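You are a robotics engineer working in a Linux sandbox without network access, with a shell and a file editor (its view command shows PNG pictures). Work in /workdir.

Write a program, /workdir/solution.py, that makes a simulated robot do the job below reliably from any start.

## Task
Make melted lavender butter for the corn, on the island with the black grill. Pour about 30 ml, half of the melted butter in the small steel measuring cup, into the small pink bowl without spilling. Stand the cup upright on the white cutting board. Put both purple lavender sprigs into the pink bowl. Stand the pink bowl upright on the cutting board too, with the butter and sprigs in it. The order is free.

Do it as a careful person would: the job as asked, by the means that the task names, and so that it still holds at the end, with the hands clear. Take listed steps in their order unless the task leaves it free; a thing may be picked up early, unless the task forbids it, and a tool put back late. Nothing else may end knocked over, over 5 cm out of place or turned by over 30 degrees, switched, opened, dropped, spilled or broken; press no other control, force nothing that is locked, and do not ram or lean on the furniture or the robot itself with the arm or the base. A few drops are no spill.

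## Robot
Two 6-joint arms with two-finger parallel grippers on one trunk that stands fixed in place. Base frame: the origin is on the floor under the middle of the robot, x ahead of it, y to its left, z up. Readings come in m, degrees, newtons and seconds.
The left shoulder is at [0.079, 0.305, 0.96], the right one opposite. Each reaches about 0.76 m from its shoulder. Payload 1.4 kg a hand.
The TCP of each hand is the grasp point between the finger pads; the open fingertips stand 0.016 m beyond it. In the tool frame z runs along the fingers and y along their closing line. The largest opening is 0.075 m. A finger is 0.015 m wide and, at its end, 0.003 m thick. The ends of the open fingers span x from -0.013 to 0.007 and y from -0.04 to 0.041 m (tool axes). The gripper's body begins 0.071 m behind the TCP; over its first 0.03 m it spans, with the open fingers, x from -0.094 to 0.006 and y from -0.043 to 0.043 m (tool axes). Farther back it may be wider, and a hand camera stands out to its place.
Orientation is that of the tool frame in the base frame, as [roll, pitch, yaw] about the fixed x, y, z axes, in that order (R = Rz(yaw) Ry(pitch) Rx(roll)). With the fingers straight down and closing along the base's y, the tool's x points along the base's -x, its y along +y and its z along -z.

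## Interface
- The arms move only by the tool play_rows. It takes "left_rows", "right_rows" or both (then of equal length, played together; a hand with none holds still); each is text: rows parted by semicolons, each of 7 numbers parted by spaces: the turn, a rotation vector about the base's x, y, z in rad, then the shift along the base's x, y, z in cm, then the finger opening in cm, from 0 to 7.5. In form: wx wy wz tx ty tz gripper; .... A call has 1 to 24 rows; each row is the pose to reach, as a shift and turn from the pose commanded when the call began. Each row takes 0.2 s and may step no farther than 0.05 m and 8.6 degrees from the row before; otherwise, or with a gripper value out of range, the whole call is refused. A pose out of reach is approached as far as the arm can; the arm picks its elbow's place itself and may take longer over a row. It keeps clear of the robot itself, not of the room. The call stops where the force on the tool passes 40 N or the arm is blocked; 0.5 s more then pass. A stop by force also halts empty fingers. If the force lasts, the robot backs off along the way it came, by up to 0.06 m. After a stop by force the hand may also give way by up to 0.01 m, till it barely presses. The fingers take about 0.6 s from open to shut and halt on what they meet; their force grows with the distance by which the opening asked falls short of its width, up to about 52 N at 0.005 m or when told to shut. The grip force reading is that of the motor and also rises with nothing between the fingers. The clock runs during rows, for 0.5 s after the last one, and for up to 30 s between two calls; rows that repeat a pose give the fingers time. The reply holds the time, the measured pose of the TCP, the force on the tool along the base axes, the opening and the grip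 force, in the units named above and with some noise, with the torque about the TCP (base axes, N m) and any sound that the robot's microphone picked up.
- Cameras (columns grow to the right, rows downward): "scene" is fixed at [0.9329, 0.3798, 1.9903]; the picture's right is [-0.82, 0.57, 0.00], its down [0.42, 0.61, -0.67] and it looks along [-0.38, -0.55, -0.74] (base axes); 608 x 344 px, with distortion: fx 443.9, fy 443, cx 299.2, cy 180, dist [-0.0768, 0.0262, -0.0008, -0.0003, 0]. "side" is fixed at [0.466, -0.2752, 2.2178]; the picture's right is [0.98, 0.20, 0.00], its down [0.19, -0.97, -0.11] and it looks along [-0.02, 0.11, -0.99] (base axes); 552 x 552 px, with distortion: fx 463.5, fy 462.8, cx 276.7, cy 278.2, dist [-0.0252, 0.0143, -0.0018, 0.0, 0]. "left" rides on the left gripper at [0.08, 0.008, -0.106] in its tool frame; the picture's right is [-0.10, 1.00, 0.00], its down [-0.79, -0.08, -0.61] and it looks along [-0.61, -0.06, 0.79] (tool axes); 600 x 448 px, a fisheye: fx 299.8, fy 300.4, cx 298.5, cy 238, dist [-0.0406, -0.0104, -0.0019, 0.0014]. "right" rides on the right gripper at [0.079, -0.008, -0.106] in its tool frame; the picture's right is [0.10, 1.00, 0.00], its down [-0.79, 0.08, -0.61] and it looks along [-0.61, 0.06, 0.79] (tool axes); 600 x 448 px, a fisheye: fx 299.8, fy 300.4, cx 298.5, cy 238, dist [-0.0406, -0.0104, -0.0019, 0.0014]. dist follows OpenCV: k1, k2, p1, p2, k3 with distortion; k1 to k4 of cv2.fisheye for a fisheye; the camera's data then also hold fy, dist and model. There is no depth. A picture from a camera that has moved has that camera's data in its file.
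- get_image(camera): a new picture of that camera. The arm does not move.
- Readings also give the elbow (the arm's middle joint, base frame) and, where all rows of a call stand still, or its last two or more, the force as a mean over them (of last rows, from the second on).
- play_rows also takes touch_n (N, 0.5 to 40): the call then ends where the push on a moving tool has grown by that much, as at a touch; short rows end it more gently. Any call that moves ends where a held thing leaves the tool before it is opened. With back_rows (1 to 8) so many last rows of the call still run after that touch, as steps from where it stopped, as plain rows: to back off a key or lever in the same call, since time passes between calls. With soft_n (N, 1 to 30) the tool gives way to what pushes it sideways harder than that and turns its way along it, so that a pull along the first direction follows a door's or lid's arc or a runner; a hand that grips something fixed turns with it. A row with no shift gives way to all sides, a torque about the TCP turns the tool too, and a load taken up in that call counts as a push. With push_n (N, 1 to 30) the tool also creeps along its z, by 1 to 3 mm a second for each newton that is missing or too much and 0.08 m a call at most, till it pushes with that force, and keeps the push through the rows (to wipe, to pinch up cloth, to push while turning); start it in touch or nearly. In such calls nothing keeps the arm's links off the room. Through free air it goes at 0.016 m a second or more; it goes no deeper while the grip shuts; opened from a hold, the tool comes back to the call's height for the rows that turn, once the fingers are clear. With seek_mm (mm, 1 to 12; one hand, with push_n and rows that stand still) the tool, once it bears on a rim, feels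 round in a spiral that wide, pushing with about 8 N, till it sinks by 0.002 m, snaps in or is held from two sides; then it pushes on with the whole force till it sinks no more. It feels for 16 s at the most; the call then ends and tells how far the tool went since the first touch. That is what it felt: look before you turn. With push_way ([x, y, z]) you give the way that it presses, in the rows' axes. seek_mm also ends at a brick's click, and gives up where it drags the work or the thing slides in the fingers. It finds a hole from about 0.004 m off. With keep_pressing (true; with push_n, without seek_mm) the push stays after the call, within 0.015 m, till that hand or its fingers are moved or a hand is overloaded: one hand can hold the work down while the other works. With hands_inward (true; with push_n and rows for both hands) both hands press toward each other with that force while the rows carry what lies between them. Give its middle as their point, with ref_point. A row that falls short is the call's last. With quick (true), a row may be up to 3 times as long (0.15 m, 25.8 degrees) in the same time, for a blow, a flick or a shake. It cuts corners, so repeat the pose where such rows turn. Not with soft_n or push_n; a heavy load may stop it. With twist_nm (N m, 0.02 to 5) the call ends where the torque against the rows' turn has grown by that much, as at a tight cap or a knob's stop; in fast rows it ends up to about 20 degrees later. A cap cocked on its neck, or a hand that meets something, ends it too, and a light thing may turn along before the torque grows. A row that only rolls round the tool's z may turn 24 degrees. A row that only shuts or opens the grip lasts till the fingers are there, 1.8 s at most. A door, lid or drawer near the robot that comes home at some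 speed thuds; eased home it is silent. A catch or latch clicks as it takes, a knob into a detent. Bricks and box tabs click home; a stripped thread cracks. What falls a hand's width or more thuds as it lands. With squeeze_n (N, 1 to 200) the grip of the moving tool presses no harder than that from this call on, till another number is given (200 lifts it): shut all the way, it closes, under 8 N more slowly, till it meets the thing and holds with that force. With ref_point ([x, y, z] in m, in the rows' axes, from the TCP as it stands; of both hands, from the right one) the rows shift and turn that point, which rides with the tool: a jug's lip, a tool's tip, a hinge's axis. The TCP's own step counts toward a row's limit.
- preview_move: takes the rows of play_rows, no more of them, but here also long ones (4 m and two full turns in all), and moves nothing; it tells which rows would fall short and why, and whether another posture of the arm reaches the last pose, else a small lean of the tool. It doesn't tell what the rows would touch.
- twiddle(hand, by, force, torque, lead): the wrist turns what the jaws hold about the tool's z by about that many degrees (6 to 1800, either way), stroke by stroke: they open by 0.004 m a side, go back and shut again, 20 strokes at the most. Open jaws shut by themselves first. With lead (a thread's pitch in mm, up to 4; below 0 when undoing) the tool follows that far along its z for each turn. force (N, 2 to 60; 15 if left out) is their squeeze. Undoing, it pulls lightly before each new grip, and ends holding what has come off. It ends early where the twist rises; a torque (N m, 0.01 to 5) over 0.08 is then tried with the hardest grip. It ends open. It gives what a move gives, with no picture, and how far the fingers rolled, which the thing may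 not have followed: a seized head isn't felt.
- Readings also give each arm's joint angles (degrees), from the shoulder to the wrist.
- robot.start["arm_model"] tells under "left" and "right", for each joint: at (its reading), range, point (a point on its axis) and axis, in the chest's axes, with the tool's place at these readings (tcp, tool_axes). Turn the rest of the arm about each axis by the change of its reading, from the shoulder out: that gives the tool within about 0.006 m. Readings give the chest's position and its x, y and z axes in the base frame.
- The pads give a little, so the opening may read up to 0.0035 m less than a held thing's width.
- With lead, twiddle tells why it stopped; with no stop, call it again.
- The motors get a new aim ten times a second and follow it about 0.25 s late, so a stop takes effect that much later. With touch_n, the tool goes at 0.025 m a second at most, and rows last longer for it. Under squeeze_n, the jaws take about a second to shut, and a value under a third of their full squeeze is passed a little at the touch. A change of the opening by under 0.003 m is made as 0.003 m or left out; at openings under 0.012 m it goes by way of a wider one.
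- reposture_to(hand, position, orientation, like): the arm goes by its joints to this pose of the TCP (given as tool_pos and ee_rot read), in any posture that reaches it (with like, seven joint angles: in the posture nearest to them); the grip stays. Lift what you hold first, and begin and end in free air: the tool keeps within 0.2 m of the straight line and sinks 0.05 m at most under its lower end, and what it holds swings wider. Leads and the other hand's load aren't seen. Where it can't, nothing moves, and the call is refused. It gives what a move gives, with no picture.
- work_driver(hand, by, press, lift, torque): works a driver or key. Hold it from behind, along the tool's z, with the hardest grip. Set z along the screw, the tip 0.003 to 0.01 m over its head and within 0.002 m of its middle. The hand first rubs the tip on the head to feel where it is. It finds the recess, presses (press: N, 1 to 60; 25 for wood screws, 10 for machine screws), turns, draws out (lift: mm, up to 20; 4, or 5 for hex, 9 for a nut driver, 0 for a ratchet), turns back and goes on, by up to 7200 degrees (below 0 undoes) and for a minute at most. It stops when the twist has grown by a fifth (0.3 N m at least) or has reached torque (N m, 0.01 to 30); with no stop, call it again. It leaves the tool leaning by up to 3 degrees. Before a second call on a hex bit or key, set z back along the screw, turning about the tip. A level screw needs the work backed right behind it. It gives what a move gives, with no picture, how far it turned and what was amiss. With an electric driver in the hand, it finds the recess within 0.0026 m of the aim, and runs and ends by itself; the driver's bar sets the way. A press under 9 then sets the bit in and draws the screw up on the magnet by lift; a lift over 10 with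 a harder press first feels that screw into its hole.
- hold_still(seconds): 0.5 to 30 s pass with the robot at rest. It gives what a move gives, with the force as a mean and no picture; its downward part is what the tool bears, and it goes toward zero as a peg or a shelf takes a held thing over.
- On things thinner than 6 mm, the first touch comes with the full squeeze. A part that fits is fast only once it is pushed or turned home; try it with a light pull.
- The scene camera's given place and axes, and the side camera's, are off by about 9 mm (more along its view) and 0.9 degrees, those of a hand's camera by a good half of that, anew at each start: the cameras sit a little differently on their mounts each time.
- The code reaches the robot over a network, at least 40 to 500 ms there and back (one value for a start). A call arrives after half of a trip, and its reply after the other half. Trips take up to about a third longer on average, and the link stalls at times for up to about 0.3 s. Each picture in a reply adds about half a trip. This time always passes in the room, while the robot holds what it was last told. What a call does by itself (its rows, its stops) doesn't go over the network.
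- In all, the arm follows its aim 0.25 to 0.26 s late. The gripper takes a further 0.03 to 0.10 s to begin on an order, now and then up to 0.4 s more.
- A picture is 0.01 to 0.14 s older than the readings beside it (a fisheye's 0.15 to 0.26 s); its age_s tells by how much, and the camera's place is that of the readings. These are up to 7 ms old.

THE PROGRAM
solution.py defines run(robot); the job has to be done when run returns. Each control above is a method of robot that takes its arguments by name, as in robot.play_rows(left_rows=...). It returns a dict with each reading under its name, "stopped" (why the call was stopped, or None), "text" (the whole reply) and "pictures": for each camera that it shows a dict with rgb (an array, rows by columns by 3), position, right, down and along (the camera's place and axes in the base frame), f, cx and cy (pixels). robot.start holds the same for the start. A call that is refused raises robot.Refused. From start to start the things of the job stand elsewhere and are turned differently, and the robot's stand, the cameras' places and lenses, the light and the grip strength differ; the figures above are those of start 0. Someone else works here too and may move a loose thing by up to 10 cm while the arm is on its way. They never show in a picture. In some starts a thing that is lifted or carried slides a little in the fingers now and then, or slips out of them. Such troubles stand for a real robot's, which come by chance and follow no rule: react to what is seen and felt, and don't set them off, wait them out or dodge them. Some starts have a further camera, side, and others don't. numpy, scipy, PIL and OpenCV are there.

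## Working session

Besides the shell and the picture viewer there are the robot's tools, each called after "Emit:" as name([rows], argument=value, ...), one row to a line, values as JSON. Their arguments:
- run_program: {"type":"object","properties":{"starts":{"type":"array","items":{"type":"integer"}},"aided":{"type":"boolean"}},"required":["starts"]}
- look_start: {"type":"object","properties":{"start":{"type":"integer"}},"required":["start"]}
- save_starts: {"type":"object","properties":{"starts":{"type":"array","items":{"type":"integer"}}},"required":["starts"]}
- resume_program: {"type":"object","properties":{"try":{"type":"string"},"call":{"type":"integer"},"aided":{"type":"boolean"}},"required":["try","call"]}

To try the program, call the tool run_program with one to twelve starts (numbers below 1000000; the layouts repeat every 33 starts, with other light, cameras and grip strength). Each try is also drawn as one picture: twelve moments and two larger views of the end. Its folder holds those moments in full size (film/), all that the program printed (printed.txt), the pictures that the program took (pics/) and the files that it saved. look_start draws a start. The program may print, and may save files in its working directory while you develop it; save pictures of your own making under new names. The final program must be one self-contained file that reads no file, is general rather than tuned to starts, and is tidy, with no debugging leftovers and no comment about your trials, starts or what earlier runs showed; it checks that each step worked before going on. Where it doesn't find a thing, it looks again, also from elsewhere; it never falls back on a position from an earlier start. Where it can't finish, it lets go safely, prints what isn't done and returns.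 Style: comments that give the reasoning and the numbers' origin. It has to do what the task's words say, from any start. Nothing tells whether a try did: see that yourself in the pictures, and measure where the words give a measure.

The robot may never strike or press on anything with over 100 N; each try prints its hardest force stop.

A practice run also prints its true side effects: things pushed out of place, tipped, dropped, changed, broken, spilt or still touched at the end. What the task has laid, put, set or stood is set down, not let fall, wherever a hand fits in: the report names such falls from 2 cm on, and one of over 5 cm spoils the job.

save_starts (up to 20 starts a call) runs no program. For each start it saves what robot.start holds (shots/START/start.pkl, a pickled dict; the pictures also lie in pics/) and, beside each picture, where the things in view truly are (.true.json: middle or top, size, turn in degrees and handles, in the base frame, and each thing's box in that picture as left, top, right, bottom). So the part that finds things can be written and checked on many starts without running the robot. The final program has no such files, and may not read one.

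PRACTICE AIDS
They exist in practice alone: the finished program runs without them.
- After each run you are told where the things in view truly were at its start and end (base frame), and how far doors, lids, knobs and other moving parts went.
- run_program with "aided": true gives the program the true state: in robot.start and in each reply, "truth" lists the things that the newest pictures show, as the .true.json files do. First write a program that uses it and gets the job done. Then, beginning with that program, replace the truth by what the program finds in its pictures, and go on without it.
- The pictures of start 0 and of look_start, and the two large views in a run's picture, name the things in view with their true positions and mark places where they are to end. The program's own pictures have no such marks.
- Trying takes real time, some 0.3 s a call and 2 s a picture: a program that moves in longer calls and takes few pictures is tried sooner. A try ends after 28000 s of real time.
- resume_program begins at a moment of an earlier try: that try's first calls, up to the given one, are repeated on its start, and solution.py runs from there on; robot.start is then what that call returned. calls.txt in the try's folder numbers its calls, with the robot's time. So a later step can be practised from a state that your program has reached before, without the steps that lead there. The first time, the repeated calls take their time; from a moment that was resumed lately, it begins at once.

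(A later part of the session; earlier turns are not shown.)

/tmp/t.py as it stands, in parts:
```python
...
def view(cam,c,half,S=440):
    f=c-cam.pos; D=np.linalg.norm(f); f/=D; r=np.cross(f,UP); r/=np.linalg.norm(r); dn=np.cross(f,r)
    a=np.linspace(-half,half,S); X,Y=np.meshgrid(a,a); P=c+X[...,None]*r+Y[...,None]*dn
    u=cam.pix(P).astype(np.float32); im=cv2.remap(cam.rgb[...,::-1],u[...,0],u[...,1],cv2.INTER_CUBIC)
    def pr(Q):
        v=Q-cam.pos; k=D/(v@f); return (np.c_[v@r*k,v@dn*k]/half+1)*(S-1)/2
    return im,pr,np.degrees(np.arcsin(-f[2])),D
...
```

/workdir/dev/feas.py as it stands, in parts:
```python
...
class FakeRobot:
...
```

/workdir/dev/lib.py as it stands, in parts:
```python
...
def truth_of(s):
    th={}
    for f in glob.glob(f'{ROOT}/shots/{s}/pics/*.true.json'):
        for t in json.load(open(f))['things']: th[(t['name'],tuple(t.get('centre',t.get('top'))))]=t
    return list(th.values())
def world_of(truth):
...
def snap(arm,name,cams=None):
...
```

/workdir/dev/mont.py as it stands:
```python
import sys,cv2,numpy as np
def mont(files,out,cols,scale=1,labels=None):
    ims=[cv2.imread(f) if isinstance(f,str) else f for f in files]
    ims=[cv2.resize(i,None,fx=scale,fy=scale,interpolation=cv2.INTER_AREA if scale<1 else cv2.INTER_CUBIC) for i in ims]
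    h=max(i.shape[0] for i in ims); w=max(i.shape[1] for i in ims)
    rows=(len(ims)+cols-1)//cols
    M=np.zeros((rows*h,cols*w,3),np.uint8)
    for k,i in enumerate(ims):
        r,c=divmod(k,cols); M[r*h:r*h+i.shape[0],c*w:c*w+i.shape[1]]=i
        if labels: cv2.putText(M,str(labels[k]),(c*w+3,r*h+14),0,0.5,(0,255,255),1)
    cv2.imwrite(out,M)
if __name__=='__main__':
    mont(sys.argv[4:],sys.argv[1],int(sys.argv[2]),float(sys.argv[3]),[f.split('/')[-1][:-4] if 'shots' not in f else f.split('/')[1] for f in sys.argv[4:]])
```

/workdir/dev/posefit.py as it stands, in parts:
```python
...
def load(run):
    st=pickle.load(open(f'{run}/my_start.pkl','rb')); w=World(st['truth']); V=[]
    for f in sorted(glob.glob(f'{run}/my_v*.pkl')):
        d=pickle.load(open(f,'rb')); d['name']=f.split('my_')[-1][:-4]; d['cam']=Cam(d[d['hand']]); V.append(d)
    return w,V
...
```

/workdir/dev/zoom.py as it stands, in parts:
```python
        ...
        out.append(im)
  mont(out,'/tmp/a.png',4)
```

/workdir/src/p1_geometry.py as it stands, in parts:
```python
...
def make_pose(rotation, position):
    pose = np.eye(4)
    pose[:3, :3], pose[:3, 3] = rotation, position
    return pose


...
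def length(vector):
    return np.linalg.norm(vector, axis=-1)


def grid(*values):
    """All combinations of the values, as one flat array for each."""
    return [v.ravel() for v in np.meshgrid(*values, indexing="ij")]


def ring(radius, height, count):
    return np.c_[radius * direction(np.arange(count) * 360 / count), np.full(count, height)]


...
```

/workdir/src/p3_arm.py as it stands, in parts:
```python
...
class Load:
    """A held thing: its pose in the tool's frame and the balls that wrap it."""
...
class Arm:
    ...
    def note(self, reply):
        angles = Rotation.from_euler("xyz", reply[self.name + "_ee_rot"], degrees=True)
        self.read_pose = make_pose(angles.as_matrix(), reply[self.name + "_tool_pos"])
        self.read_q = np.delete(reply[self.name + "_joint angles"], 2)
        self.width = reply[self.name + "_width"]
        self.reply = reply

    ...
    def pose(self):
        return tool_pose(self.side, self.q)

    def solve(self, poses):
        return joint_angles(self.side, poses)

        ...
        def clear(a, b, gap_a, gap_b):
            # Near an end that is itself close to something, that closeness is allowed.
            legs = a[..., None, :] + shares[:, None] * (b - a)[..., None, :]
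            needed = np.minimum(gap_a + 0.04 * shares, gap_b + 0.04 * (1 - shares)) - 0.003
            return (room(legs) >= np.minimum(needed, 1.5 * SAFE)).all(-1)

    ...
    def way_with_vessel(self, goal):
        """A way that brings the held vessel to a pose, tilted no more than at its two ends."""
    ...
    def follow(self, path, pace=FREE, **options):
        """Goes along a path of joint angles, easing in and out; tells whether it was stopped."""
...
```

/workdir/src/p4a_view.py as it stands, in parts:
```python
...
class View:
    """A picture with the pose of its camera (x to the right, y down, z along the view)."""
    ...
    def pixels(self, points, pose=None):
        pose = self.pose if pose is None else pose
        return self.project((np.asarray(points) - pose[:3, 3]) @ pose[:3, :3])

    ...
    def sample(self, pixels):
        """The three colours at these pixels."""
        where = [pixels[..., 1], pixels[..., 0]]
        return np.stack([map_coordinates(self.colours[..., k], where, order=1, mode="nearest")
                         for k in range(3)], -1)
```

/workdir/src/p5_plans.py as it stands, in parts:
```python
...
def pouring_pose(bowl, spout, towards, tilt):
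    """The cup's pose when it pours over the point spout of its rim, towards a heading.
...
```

View /workdir/runs/009_start5/film.png

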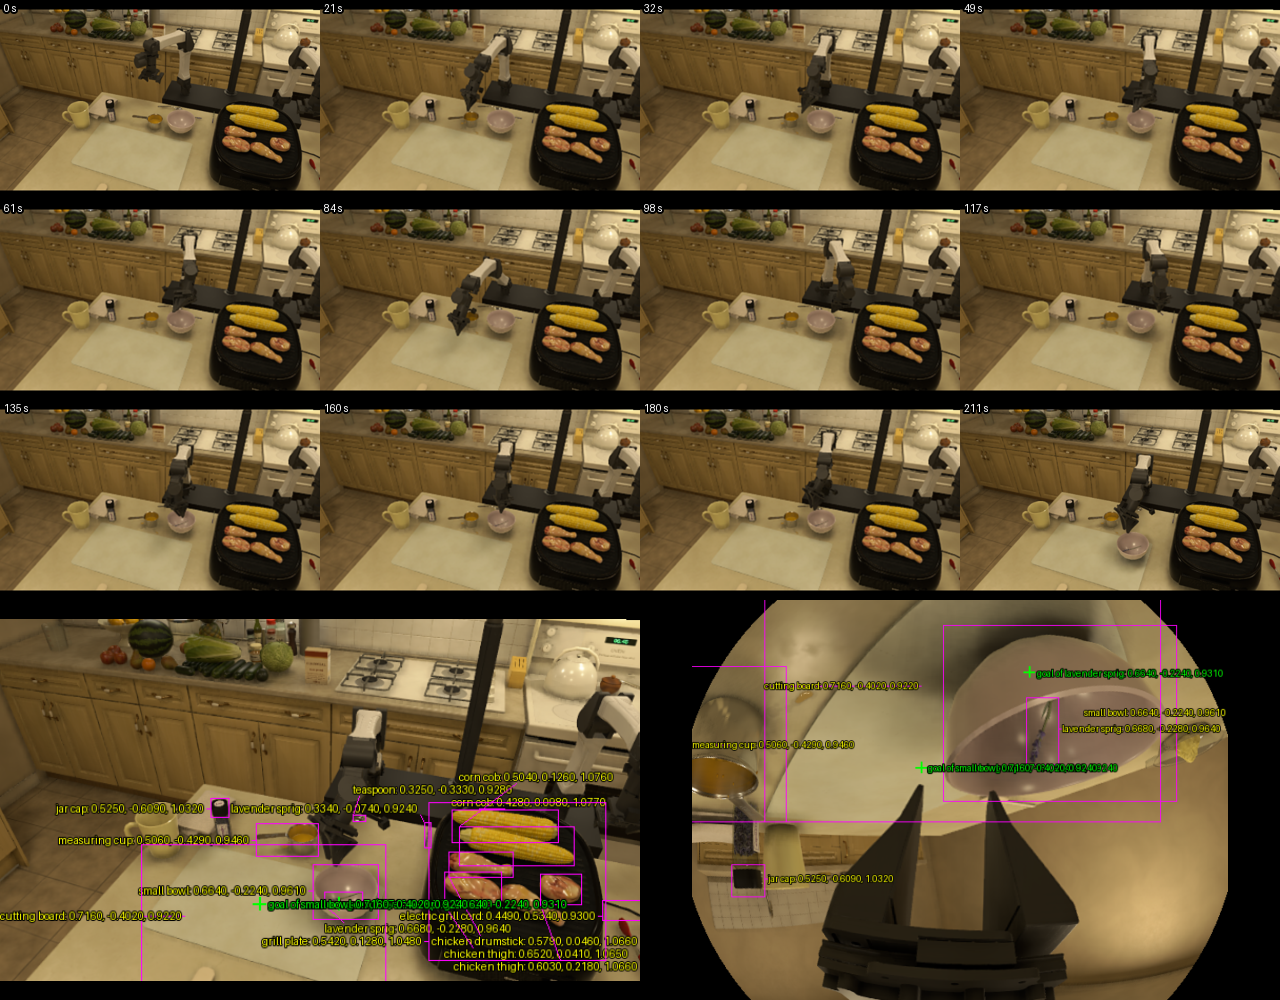

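```bash
cd /workdir/runs/009_start5; sed -n 1,22p calls.txt | cut -c1-330; echo; sed -n 8,22p ../008_start5/calls.txt | cut -c1-200; python3 ../../dev/mont.py /tmp/m1.png 3 1 my_300hover_right.png my_304lift_right.png my_306in_right.png my_312touch_right.png my_42shut_right.png my_44above_right.png
```

```text
1 3.1 s play_rows
2 4.2 s play_rows
3 7.7 s play_rows
4 8.8 s play_rows
5 9.8 s play_rows
6 11.3 s play_rows
7 14.2 s play_rows
8 15.3 s hold_still
9 15.5 s get_image
10 21.2 s play_rows
11 26.5 s play_rows
12 31.8 s play_rows
13 37.0 s play_rows
14 39.7 s hold_still
15 39.9 s get_image
16 43.1 s play_rows
17 45.7 s hold_still
18 45.9 s get_image
19 48.7 s hold_still
20 48.9 s get_image
21 51.7 s hold_still
22 51.9 s get_image

8 11.9 s get_image
9 13.5 s play_rows
10 13.7 s get_image
11 16.7 s play_rows
12 17.8 s hold_still
13 18.0 s get_image
14 26.2 s play_rows
15 30.5 s play_rows
16 31.7 s hold_still
17 31.9 s get_image
18 32.1 s get_image
19 36.0 s play_rows
20 37.1 s hold_still
21 37.3 s get_image
22 41.1 s hold_still
```

View /tmp/m1.png

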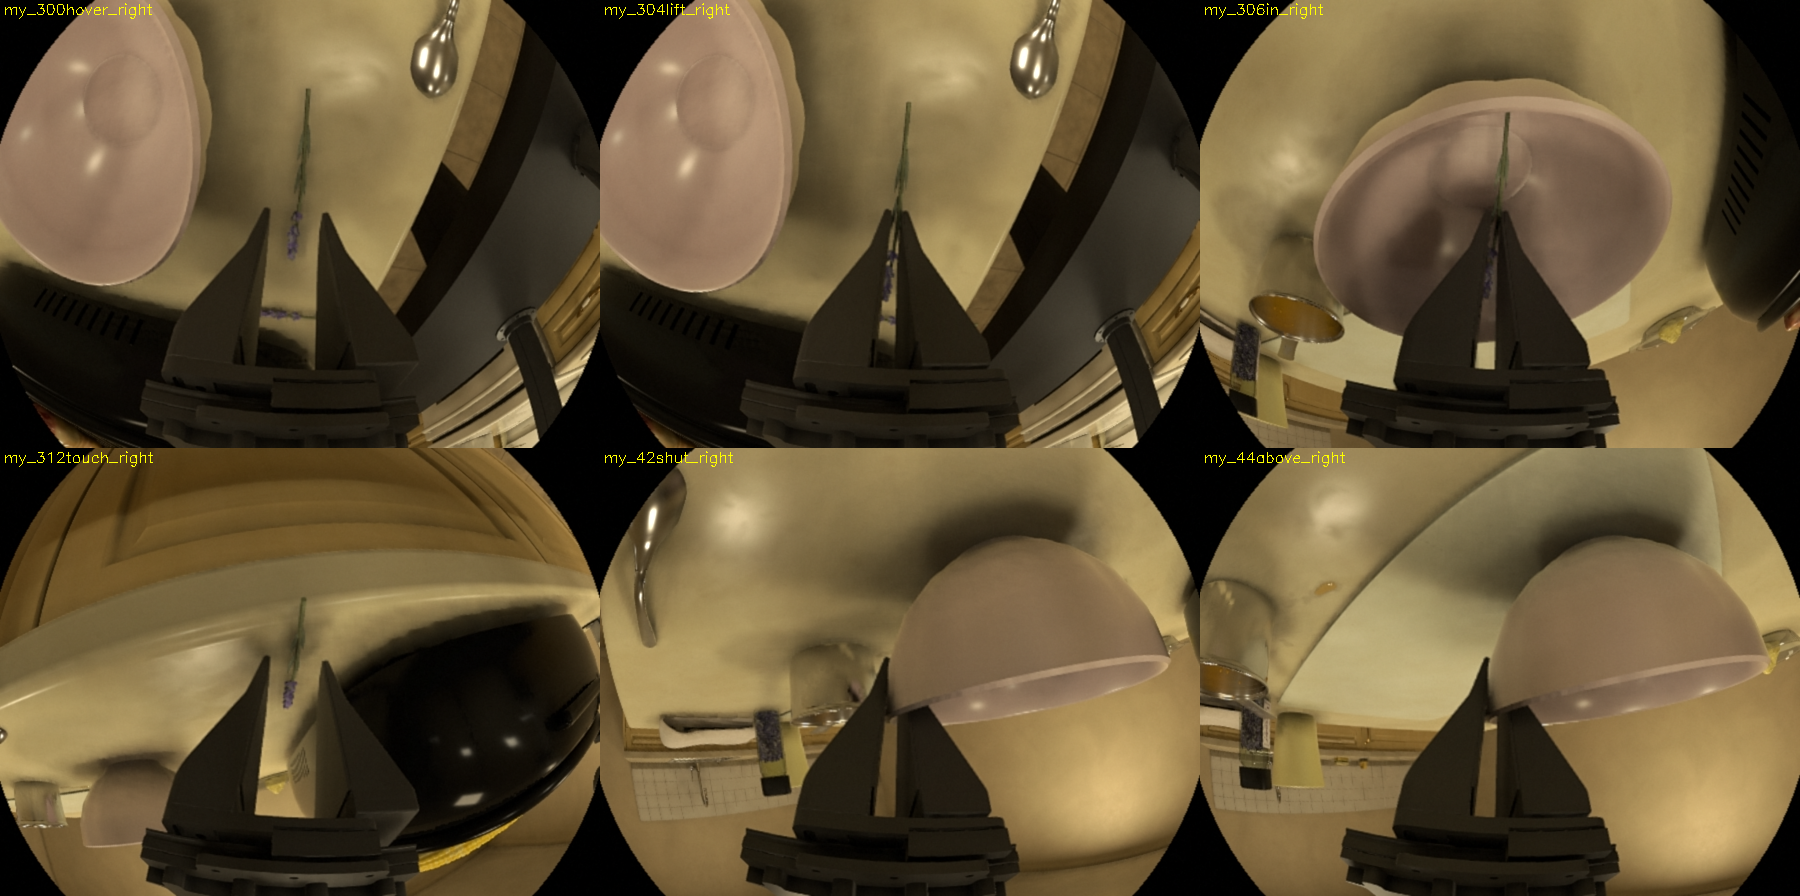

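```bash
cd /workdir; cp solution.py dev/exp2.py; cat > solution.py <<'E'
import sys; sys.path.insert(0,'/workdir/dev')
from lib import *
def run(robot):
    w=world_of(truth_of(5)); arm=Arm(robot,'right',w); arm.offsets=np.array([0.5,-0.3,0.7,-0.4,0.9,-0.4]); arm.opening=0
    d=pickle.load(open('/workdir/runs/009_start5/my_03lift.pkl','rb')); held=d['load']
    arm.note({**arm.reply}); arm.load=Load(held,CUP_BALLS); w.cup=None
    path=arm.way_with_vessel(pouring_pose(w.bowl,135,135,25))
    n=len(path); print(n)
    for i in range(0,n-1,n//10):
        s=arm.follow(path[i:i+n//10+1],STEADY); print(s,(arm.pose@held)[:3,3],(arm.pose@held)[:3,2],arm.reply['right_gripper_force']); snap(arm,f'{i:03d}')
E
python3 - <<'E'
import pickle
d=pickle.load(open('/workdir/shots/5/start.pkl','rb')); print(d.keys())
E
```

```text
dict_keys(['stopped', 'text', 't', 'left_tool_pos', 'left_ee_rot', 'left_ft_force', 'left_torque', 'left_width', 'left_gripper_force', 'left_joint angles', 'left_elbow', 'right_tool_pos', 'right_ee_rot', 'right_ft_force', 'right_torque', 'right_width', 'right_gripper_force', 'right_joint angles', 'right_elbow', 'chest position', 'chest axes', 'pictures', 'arm_model'])
```

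Emit:
resume_program(try="009_start5", call=8, aided=true)

```text
start 5: the program ran to its end; ended at 38 s after 20 calls; force stops 0; side effects: measuring cup is still touched; picture: runs/010_start5/film.png
truly, at the start (base frame, m): measuring cup middle [0.505, -0.408, 0.946], turned -83.0 degrees; small bowl middle [0.483, -0.231, 0.957], turned -94.0 degrees; cutting board top [0.716, -0.402, 0.924], turned 90.0 degrees; lavender sprig middle [0.334, -0.077, 0.924], turned 2.0 degrees; pink bowl top [0.483, -0.231, 0.927], turned -94.0 degrees; lavender sprig middle [0.373, -0.19, 0.924], turned 97.0 degrees; teaspoon middle [0.325, -0.333, 0.928], turned -83.0 degrees; electric grill cord middle [0.449, 0.534, 0.93]; corn cob middle [0.428, 0.098, 1.077], turned -90.0 degrees; jar cap middle [0.525, -0.609, 1.032], turned 117.0 degrees; lavender jar middle [0.525, -0.609, 0.976], turned 117.0 degrees; dish towel middle [0.449, -0.704, 0.938], its own corners [[0.524, -0.667, 0.934], [0.523, -0.738, 0.927], [0.542, -0.737, 0.939], [0.554, -0.69, 0.926]], 20% lying open; corn cob middle [0.504, 0.126, 1.076], turned 90.0 degrees; chicken thigh middle [0.603, 0.218, 1.066]; grill plate middle [0.542, 0.128, 1.048], turned 90.0 degrees; electric grill plug middle [0.4, 0.733, 1.015], turned 0.0 degrees
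truly, at the end (base frame, m): measuring cup middle [0.564, -0.268, 1.036], turned -4.0 degrees; small bowl middle [0.483, -0.231, 0.957], turned -93.0 degrees; cutting board top [0.716, -0.402, 0.924], turned 90.0 degrees; lavender sprig middle [0.334, -0.077, 0.924], turned 2.0 degrees; pink bowl top [0.483, -0.231, 0.927], turned -93.0 degrees; lavender sprig middle [0.373, -0.19, 0.924], turned 97.0 degrees; electric grill cord middle [0.449, 0.534, 0.93]; teaspoon middle [0.325, -0.333, 0.928], turned -83.0 degrees; cutting board middle [0.716, -0.402, 0.922], turned 89.0 degrees; corn cob middle [0.428, 0.098, 1.077], turned -90.0 degrees; chicken drumstick middle [0.579, 0.046, 1.066]; jar cap middle [0.525, -0.609, 1.032], turned 117.0 degrees; corn cob middle [0.504, 0.126, 1.076], turned 90.0 degrees; chicken thigh middle [0.652, 0.041, 1.065]; lavender jar middle [0.525, -0.609, 0.976], turned 117.0 degrees; chicken thigh middle [0.603, 0.218, 1.066]
120
False [ 0.4974 -0.3638  0.9541] [0.0186 0.0166 0.9997] 4.2
000 t 21.4 w 0.0078 F [0.0, 0.2, -4.5] cup [{'centre': [0.514, -0.404, 0.966], 'yaw': -75.0, 'tilt': 7, 'foot_top_z': [0.933, 0.999]}] []
False [ 0.5067 -0.3683  0.983 ] [-0.0425  0.0445  0.9981] 57.0
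012 t 23.6 w 0.002 F [-3.8, 1.5, -3.2] cup [{'centre': [0.532, -0.404, 0.997], 'yaw': -61.0, 'tilt': 6, 'foot_top_z': [0.964, 1.03]}] []
False [ 0.514  -0.3705  1.0024] [-0.0747  0.0677  0.9949] 57.1
024 t 25.7 w 0.002 F [-5.4, 2.5, -4.4] cup [{'centre': [0.546, -0.399, 1.017], 'yaw': -48.0, 'tilt': 8, 'foot_top_z': [0.981, 1.054]}] []
False [ 0.5188 -0.3616  1.0102] [-0.1169  0.1157  0.9864] 56.8
036 t 27.6 w 0.002 F [1.5, -0.2, 0.0] cup [{'centre': [0.555, -0.385, 1.028], 'yaw': -37.0, 'tilt': 12, 'foot_top_z': [0.985, 1.071]}] []
False [ 0.524  -0.3404  1.0194] [-0.1781  0.166   0.9699] 57.0
048 t 29.5 w 0.002 F [-3.5, 0.9, -4.3] cup [{'centre': [0.562, -0.356, 1.041], 'yaw': -26.0, 'tilt': 17, 'foot_top_z': [0.991, 1.091]}] []
False [ 0.5314 -0.322   1.0284] [-0.2349  0.2247  0.9457] 57.1
060 t 31.5 w 0.002 F [-4.8, 0.8, -4.3] cup [{'centre': [0.571, -0.327, 1.051], 'yaw': -14.0, 'tilt': 22, 'foot_top_z': [0.994, 1.108]}] []
False [ 0.5346 -0.3054  1.0316] [-0.2727  0.2512  0.9287] 56.9
072 t 33.2 w 0.002 F [4.1, -0.9, 3.1] cup [{'centre': [0.574, -0.305, 1.055], 'yaw': -7.0, 'tilt': 25, 'foot_top_z': [0.995, 1.115]}] []
False [ 0.5313 -0.2924  1.0201] [-0.2584  0.2533  0.9322] 57.2
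084 t 34.6 w 0.002 F [5.7, -0.6, 1.6] cup [{'centre': [0.571, -0.291, 1.041], 'yaw': -5.0, 'tilt': 25, 'foot_top_z': [0.983, 1.1]}] []
False [ 0.5275 -0.2801  1.0162] [-0.2727  0.2611  0.926 ] 56.7
096 t 36.0 w 0.002 F [6.7, -1.1, 3.1] cup [{'centre': [0.567, -0.278, 1.038], 'yaw': -4.0, 'tilt': 26, 'foot_top_z': [0.978, 1.098]}] []
False [ 0.5238 -0.2705  1.013 ] [-0.2791  0.2664  0.9226] 57.0
108 t 37.3 w 0.002 F [1.0, -0.8, -0.4] cup [{'centre': [0.564, -0.268, 1.036], 'yaw': -4.0, 'tilt': 27, 'foot_top_z': [0.975, 1.096]}] []
```

```bash
cd /workdir; cat > /tmp/c1.py <<'E'
import sys; sys.path.insert(0,'/workdir/dev')
from feas import *
from mont import mont
S={}; ims=[]
for n in range(40):
    st=FakeRobot(n).start; w=world_of(truth_of(n)); B=w.board[:2]
    for c in('scene','side'):
        v=View(st['pictures'][c])
        def col(P): return np.median(v.sample(v.pixels(P)).reshape(-1,3),0)
        def patch(c,hx,hy,z):
            x,y=grid(np.linspace(-hx,hx,9),np.linspace(-hy,hy,9)); return np.c_[x+c[0],y+c[1],x*0+z]
        t=col(patch(B+[-0.25,0],0.12,0.3,0.92))
        X,Y=np.meshgrid(np.arange(0.32,1.0,0.01),np.arange(-0.8,0.8,0.01),indexing='ij'); u=v.pixels(np.dstack([X,Y,X*0+0.92])); C=v.sample(u)
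        ins=(u>0).all(-1)&(u<v.rgb.shape[1::-1]).all(-1); C=C[ins]; C=C[C[:,2]>np.percentile(C[:,2],60)]
        for k,x in dict(table=t,auto=np.median(C,0)-t,board=col(patch(B,0.1,0.2,0.92))-t,bowl=col(patch(w.bowl[:2,3],0.03,0.03,0.99))-t,cup=col(patch(w.cup[:2,3],0.008,0.008,0.97))-t,grill=col(patch(w.grill[:2]+[0,-0.15],0.1,0.01,1.05))-t,towel=col(patch(B+[-0.267,-0.302],0.04,0.01,0.95))-t,far=col(patch(B+[0.3,0],0.05,0.2,0.92))-t).items(): S.setdefault((c,k),[]).append(x)
        if n in (2,9,16,21) :
            X,Y=np.meshgrid(np.arange(1.1,0.2,-0.003),np.arange(0.9,-0.9,-0.003),indexing='ij'); u=v.pixels(np.dstack([X,Y,X*0+0.92])).astype(np.float32)
            ims.append(cv2.remap(v.rgb[...,::-1],u[...,0],u[...,1],cv2.INTER_LINEAR))
for k,x in S.items(): print(k,np.round(np.percentile(x,[0,50,100],axis=0).T,2).tolist())
mont(ims,'/tmp/a.png',2)
E
python3 /tmp/c1.py
```

```text
('scene', 'table') [[0.08, 0.14, 0.2], [-0.43, -0.39, -0.32], [4.87, 5.01, 5.28]]
('scene', 'auto') [[-0.05, -0.02, -0.0], [-0.01, 0.07, 0.1], [0.07, 0.17, 0.28]]
('scene', 'board') [[-0.06, -0.05, -0.05], [0.04, 0.09, 0.11], [0.16, 0.23, 0.35]]
('scene', 'bowl') [[0.04, 0.05, 0.07], [0.13, 0.19, 0.21], [-0.19, -0.06, 0.0]]
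('scene', 'cup') [[0.04, 0.2, 0.23], [-1.74, -1.21, -0.1], [-0.63, -0.3, -0.03]]
('scene', 'grill') [[-0.04, -0.01, 0.1], [-0.6, 0.08, 0.16], [-1.98, -1.77, 0.02]]
('scene', 'towel') [[-0.02, 0.0, 0.01], [0.06, 0.12, 0.14], [-1.11, 0.13, 0.21]]
('scene', 'far') [[-0.02, -0.0, 0.0], [-0.06, -0.01, 0.08], [0.06, 0.15, 0.32]]
('side', 'table') [[0.08, 0.14, 0.2], [-0.46, -0.39, -0.3], [4.92, 5.04, 5.18]]
('side', 'auto') [[-0.05, -0.02, -0.01], [0.01, 0.06, 0.09], [0.07, 0.16, 0.29]]
('side', 'board') [[-0.06, -0.05, -0.05], [0.05, 0.08, 0.1], [0.08, 0.19, 0.33]]
('side', 'bowl') [[0.01, 0.05, 0.08], [0.14, 0.18, 0.2], [-0.15, -0.08, 0.08]]
('side', 'cup') [[-0.13, 0.19, 0.21], [-1.87, -1.57, 0.31], [-0.48, -0.19, 0.46]]
('side', 'grill') [[-0.05, -0.03, 0.04], [-0.03, 0.1, 0.14], [-2.03, -1.81, -1.43]]
('side', 'towel') [[0.0, 0.01, 0.01], [0.07, 0.11, 0.12], [-0.66, 0.11, 0.2]]
('side', 'far') [[-0.02, -0.0, 0.0], [-0.06, -0.0, 0.07], [-0.02, 0.14, 0.31]]
```

View /tmp/a.png

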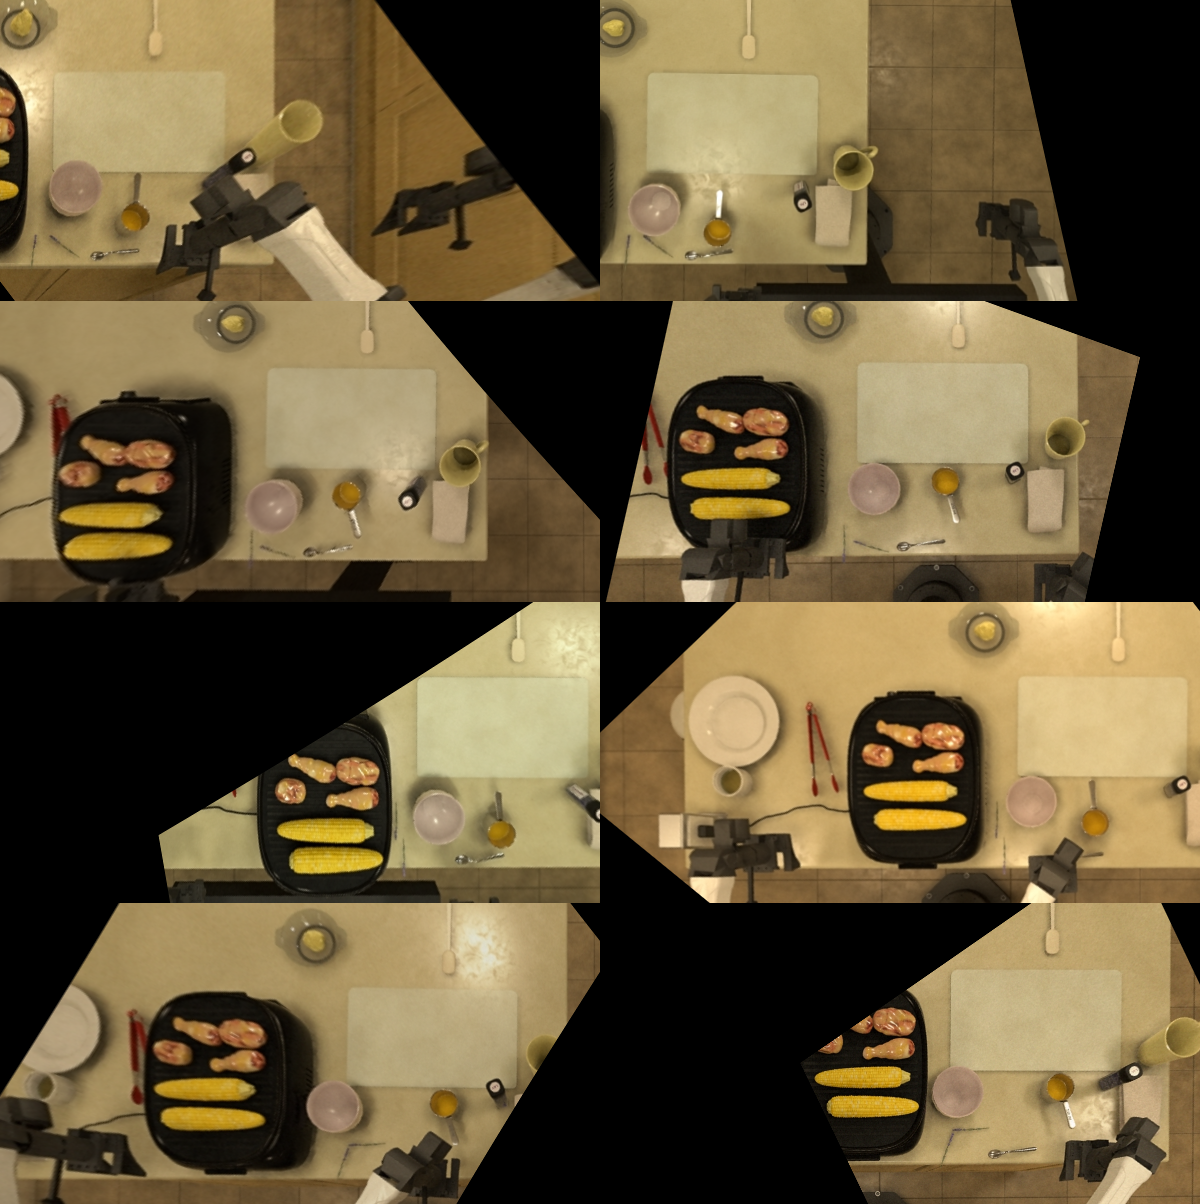

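```bash
cd /workdir; cat > src/p4a_view.py <<'E'


# ---------------------------------------------------------------------------------------------
# Pictures. Light and colour cast differ, so all colours are taken relative to the worktop's:
# red is log(R/G), blue is log(B/G) and light is log(G), and all three are 0 on the worktop.
# ---------------------------------------------------------------------------------------------
PICTURE_CIRCLE = 1.0    # the fisheye's picture ends at this many focal lengths from its centre


class View:
    """A picture with the pose of its camera (x to the right, y down, z along the view)."""

    def __init__(self, picture):
        axes = np.array([picture["right"], picture["down"], picture["along"]], float).T
        self.pose = make_pose(Rotation.from_matrix(axes).as_matrix(), picture["position"])
        self.focal = np.array([picture["f"], picture.get("fy", picture["f"])])
        self.centre = np.array([picture["cx"], picture["cy"]])
        self.fisheye = picture.get("model") == "fisheye"
        self.lens = np.array(picture.get("dist", np.zeros(5)), float)
        self.image = cv2.GaussianBlur(picture["rgb"].astype(np.float32), (0, 0), 0.6)
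        self.white = np.ones(3)
        self.clear = np.zeros(self.image.shape[:2], np.uint8)   # 1 where it shows the room
        self.clear[2:-2, 2:-2] = 1
        if self.fisheye:
            rows, columns = np.indices(self.clear.shape)
            off_centre = length((np.dstack([columns, rows]) - self.centre) / self.focal)
            self.clear[off_centre > PICTURE_CIRCLE] = 0

    def project(self, points):
        """The pixels of points that are given in the camera's frame."""
        if self.fisheye:
            off = length(points[..., :2]) + 1e-12
            angle = np.minimum(np.arctan2(off, points[..., 2]), 1.4)
            scale = angle * np.polyval(np.r_[self.lens[::-1], 1], angle**2) / off
            return points[..., :2] * scale[..., None] * self.focal + self.centre
        flat = np.clip(points[..., :2] / np.maximum(points[..., 2:], 1e-3), -1.2, 1.2)
        k1, k2, p1, p2, k3 = self.lens
        square = (flat**2).sum(-1, keepdims=True)
        bent = (flat * (np.polyval([k3, k2, k1, 1], square) + 2 * (flat @ [p2, p1])[..., None])
                + square * [p2, p1])
        return bent * self.focal + self.centre

    def pixels(self, points):
        return self.project((np.asarray(points) - self.pose[:3, 3]) @ self.pose[:3, :3])

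    def hide(self, points, margin=4):
        """Marks what lies behind these points (in the camera's frame) as not seen."""
        hull = cv2.convexHull(np.round(self.project(points)).astype(np.int32))
        cv2.fillConvexPoly(self.clear, hull, 0)
        cv2.polylines(self.clear, [hull], True, 0, 2 * margin)

    def shows(self, pixels):
        where = np.clip(np.round(pixels).astype(int), 0, np.array(self.clear.shape[::-1]) - 1)
        return self.clear[where[..., 1], where[..., 0]] > 0

    def sample(self, pixels):
        """R, G and B at these pixels, as shares of the worktop's."""
        where = [pixels[..., 1], pixels[..., 0]]
        return np.stack([map_coordinates(self.image[..., k], where, order=1, mode="nearest")
                         for k in range(3)], -1) / self.white

    def colours(self, points):
        """red, blue and light where the picture shows these points, and whether it does."""
        pixels = self.pixels(points)
        r, g, b = np.moveaxis(np.log(self.sample(pixels) + 0.03), -1, 0)
        return r - g, b - g, g, self.shows(pixels)

    def balance(self, points):
        """Takes the usual colour at these points, most of them bare, for the worktop's."""
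        pixels = self.pixels(points)
        rgb = (self.sample(pixels) * self.white)[self.shows(pixels)]
        rgb = rgb[rgb.max(1) < 250]
        if len(rgb) < 30:
            return False
        rgb = rgb[rgb[:, 1] > 0.6 * np.percentile(rgb[:, 1], 90)]
        self.white = np.median(rgb / rgb[:, 1:2], 0) * np.median(rgb[:, 1])
        return True

    def edges(self, points, outward, reach, strength):
        """Looks for an edge across each point, up to reach pixels to either side.

        strength rates the steps (inner side less outer) in red, blue and light. Gives the
        edges' pixels, the direction across them, and how strong they are: 0 where not seen.
        """
        pixels = self.pixels(points)
        along = self.pixels(points + 0.01 * np.cross([0, 0, 1], outward)) - pixels
        across = along[:, ::-1] * [1, -1] / length(along)[:, None]
        across *= np.sign(((self.pixels(points + 0.01 * outward) - pixels) * across).sum(1))[:, None]
        marks = np.arange(-reach - 1.5, reach + 1.6, 0.5)
        lines = pixels[:, None] + marks[:, None] * across[:, None]
        # Logarithms would shift an edge towards its dark side, so these steps are linear.
        rgb = self.sample(lines)
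        r, g, b = np.moveaxis((rgb[:, :-4] - rgb[:, 4:]) / rgb.mean((1, 2), keepdims=True), -1, 0)
        rating = strength(r - g, b - g, g)
        best = 1 + np.argmax(rating[:, 1:-1], 1)
        before, peak, after = np.take_along_axis(rating, best[:, None] + [-1, 0, 1], 1).T
        is_peak = (peak >= before) & (peak >= after) & self.shows(lines).all(1)
        between = np.where(is_peak, (before - after) / (before - 2 * peak + after - 1e-9), 0) / 4
        return pixels + (marks[2 + best] + between)[:, None] * across, across, peak * is_peak


def cells(centre, half, step, height):
    """A level grid of points round a centre."""
    x, y = np.meshgrid(*[c + step * np.arange(-round(h / step), round(h / step) + 1)
                         for c, h in zip(centre[:2], np.broadcast_to(half, 2))], indexing="ij")
    return np.dstack([x, y, np.full(x.shape, height)])


def mean_under(values, seen, kernel):
    """For each place of the kernel: the mean of the seen values under it, and the share seen."""
    kernel = kernel.astype(np.float32) / kernel.sum()
    total, share = (cv2.filter2D(a.astype(np.float32), -1, kernel, borderType=cv2.BORDER_CONSTANT)
                    for a in (values * seen, seen))
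    return total / np.maximum(share, 0.25), share


def robust_fit(residuals, start, priors, scale, rounds=6):
    """Gauss-Newton that heeds residuals beyond scale less and less (Cauchy's weights).

    priors tells by how much each unknown may differ from 0, as a residual differs by 1.
    """
    values, priors = np.array(start, float), np.asarray(priors, float)
    for _ in range(rounds):
        now = residuals(values)
        slopes = np.array([(residuals(values + step) - now) / 1e-3
                           for step in 1e-3 * np.diag(priors)]).reshape(len(priors), -1)
        weighted = slopes / (1 + (now / scale)**2)
        values -= priors * np.linalg.solve(weighted @ slopes.T + np.eye(len(priors)),
                                           weighted @ now + values / priors)
    return values
E
cat > src/p4b_find.py <<'E'


# ---------------------------------------------------------------------------------------------
# Finding things in a picture.
# ---------------------------------------------------------------------------------------------
def ramp(values, low, high):
    return np.clip((values - low) / (high - low), 0, 1)


def butter_colour(red, blue, light):
    """Butter has hardly any blue (-1 and less); the steel wall above it mirrors it (-0.6)."""
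    return ramp(-blue, 0.25, 0.55) * ramp(red, 0.0, 0.08)


def bowl_colour(red, blue, light):
    """The bowl is redder (0.05) and bluer (0.19) than the worktop; the board is less red."""
    return ramp(red + 0.6 * blue, 0.04, 0.14) * ramp(blue, -0.02, 0.06) * ramp(light, -1.3, -0.9)


class Rim:
    """What a vessel's rim looks like: a level circle with a colour inside it."""

    def __init__(self, radius, height, colour, strength):
        self.radius, self.height, self.colour, self.strength = radius, height, colour, strength

    def search(self, view, foot, within, slack):
        """The place of the vessel's foot at which the colour best ends in a circle, if any.

        It looks up to within (m) to the sides of foot, and up to slack above and below.
        """
        step, band = self.radius / 20, 0.16 * self.radius
        out = length(cells((0, 0), self.radius + band, step, 0)) - self.radius
        found = []
        for rise in np.linspace(-slack, slack, 1 + 2 * int(np.ceil(slack / 0.008))):
            points = cells(foot, within + self.radius + band, step, foot[2] + rise + self.height)
            *colours, seen = view.colours(points)
            match = self.colour(*colours)
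            inner, share = mean_under(match, seen, (out < 0) & (out > -band))
            outer, _ = mean_under(match, seen, (out > 0) & (out < band))
            middle, _ = mean_under(np.maximum(match, butter_colour(*colours)), seen, out < 0)
            rating = (inner - outer) * middle * ramp(share, 0.2, 0.6)
            rating[length(points[..., :2] - foot[:2]) > within] = 0
            best = np.unravel_index(np.argmax(rating), rating.shape)
            found.append((rating[best], points[best] - [0, 0, self.height]))
        rating, place = max(found, key=lambda f: f[0])
        return place if rating > 0.2 else None

    def refine(self, view, foot, slack):
        """Fits the circle to edges. Gives the foot's place and the share of the rim that fits."""
        outward = ring(1, 0, 90)
        circle = foot + self.radius * outward + [0, 0, self.height]
        moved = np.zeros(3)
        for reach in (5, 3, 2):
            pixels, across, strong = view.edges(circle + moved, outward, reach, self.strength)

            def misses(move):
                return ((view.pixels(circle + move) - pixels) * across).sum(1)[strong > 0.1]

            moved = robust_fit(misses, moved, (0.02, 0.02, slack), reach / 3, 3)
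        return foot + moved, (np.abs(misses(moved)) < 1.2).sum() / len(circle)

    def find(self, view, foot, within, slack=0.008, needed=0.35):
        place = self.search(view, foot, within, slack)
        if place is None:
            return None
        place, share = self.refine(view, place, slack + 0.001)
        return place if share >= needed else None


BOWL_RIM = Rim(BOWL_RADIUS, BOWL_HEIGHT - 0.0004, bowl_colour,
               lambda red, blue, light: 3 * red + 2.5 * blue + np.abs(light) * 0.6 + light * 0.2)
CUP_RIM = Rim(CUP_INSIDE, CUP_HEIGHT - 0.001, butter_colour, lambda red, blue, light: 0.6 * red - blue
              + 0.3 * light)
E
cat > /tmp/t1.py <<'E'
import sys; sys.path.insert(0,'/workdir/dev')
from feas import *
def first(v):
    v.balance(cells((0.65,0),(0.33,0.8),0.02,TOP).reshape(-1,3))
    b=BOWL_RIM.search(v,np.array([0.55,0,TOP]),0.85,0)
    if b is None: return None,None
    v.balance(cells(b,0.2,0.01,TOP).reshape(-1,3))
    return BOWL_RIM.search(v,b,0.05,0),CUP_RIM.search(v,b,0.4,0)
for n in range(40):
    st=FakeRobot(n).start; w=world_of(truth_of(n)); s=f'{n:2d} {w.board[1]:5.2f} '; t0=time.time()
    for c in('scene','side'):
        b,k=first(View(st['pictures'][c]))
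        s+=f' | {None if b is None else np.int32(1000*(b-w.bowl[:3,3]))[:2]} {None if k is None else np.int32(1000*(k-w.cup[:3,3]))[:2]}'
    print(s,f'{time.time()-t0:.1f}')
E
python3 /tmp/t1.py
```

```text
 0 -0.40  | [-14  -8] [-15  -8] | [-3 10] [-1 11] 3.8
 1 -0.30  | [ 7 -9] [-106  565] | [7 1] [5 0] 2.5
 2  0.50  | [11 -5] [14 -7] | [15  5] [16  7] 2.3
 3 -0.45  | [-14  12] [-15   6] | [ 7 -5] [ 8 -6] 2.4
 4 -0.50  | [ 4 -2] [2 0] | [-3 -2] [-4  0] 2.4
 5 -0.40  | [ 5 16] [ 6 16] | [-2  5] [-2  5] 2.5
 6  0.50  | [15  1] [13  5] | [ 0 -5] [ 85 567] 2.4
 7  0.50  | [ 16 -14] [ 19 -17] | [12 -3] [10 -3] 2.8
 8 -0.40  | [18 -8] [19 -6] | [0 2] [0 1] 2.4
 9 -0.15  | [-16  -1] [-17   0] | [-2 20] [-2 23] 2.4
10  0.50  | [  4 -12] [  0 -10] | [4 1] [2 0] 2.4
11 -0.30  | [31 -8] [23 -8] | [2 9] [3 9] 2.8
12 -0.50  | [-17  -6] [-14  -5] | [  7 -17] [ 11 -18] 2.8
13 -0.40  | [ 5 11] [9 8] | [  5 -14] [  4 -15] 2.8
14 -0.40  | [-2 25] [-2 20] | [8 0] [9 3] 2.7
15 -0.50  | [ 25 -13] [30 -5] | [0 4] [-2  5] 2.7
16 -0.60  | [11 -1] [12 -3] | [11 -4] [12 -3] 2.6
17 -0.45  | [ 0 -9] [ 1 -9] | [0 9] [ 1 13] 2.4
18  0.50  | [-10   9] [-10  11] | [-3 -5] [-3 -4] 2.3
19 -0.40  | [-5 31] [-2 19] | [ 2 -4] [ 3 -4] 2.3
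20  0.50  | [ 4 -1] [ 4 -1] | [11 -5] [ 9 -4] 2.2
21 -0.40  | [-17   7] [-19   5] | [26  0] [27 -1] 2.3
22 -0.45  | [-17  34] [-19  32] | [15  5] [15  8] 2.2
23 -0.20  | [  7 -18] [  4 -12] | [-3 -4] [-4 -3] 2.2
24 -0.40  | [-17  10] [-17   9] | [-10  10] [-11   7] 2.3
25 -0.40  | [7 2] [5 5] | [-14  -4] [-12  -1] 2.4
26 -0.15  | [ -5 -17] [ -3 -17] | [ 1 -3] [ 2 -2] 2.3
27 -0.15  | [ -2 -10] [ -2 -11] | [ 1 -7] [ 0 -9] 2.3
28 -0.45  | [-14  -1] [-13  -3] | [ 0 -5] [ 3 -7] 2.3
29 -0.50  | [-10  18] [-9 17] | [11  8] [10  8] 2.6
30 -0.45  | [11 -9] [ 14 -10] | [ 0 12] [ 1 15] 2.6
31 -0.30  | [16 -7] [ 19 -11] | [-9  0] [-14  -6] 3.1
32  0.40  | [ -3 -18] [ -1 -17] | [7 0] [ 67 476] 2.6
33 -0.40  | [-10  13] [-10  11] | [-6  6] [-6  9] 2.5
34 -0.30  | [ 15 -31] [ 12 -46] | [ 4 -2] [ 5 -5] 2.7
35  0.50  | [-14   1] [-8  1] | [ 7 -5] [ 90 484] 2.6
36 -0.45  | [29  5] [26  9] | [  4 -12] [  2 -12] 2.4
37 -0.50  | [-17   4] [-19   1] | [-3  4] [ 0 10] 2.4
38 -0.40  | [26 -5] [24 -6] | [-5  5] [-6  5] 2.4
39  0.50  | [ 7 16] [ 6 18] | [0 1] [2 5] 2.4
```

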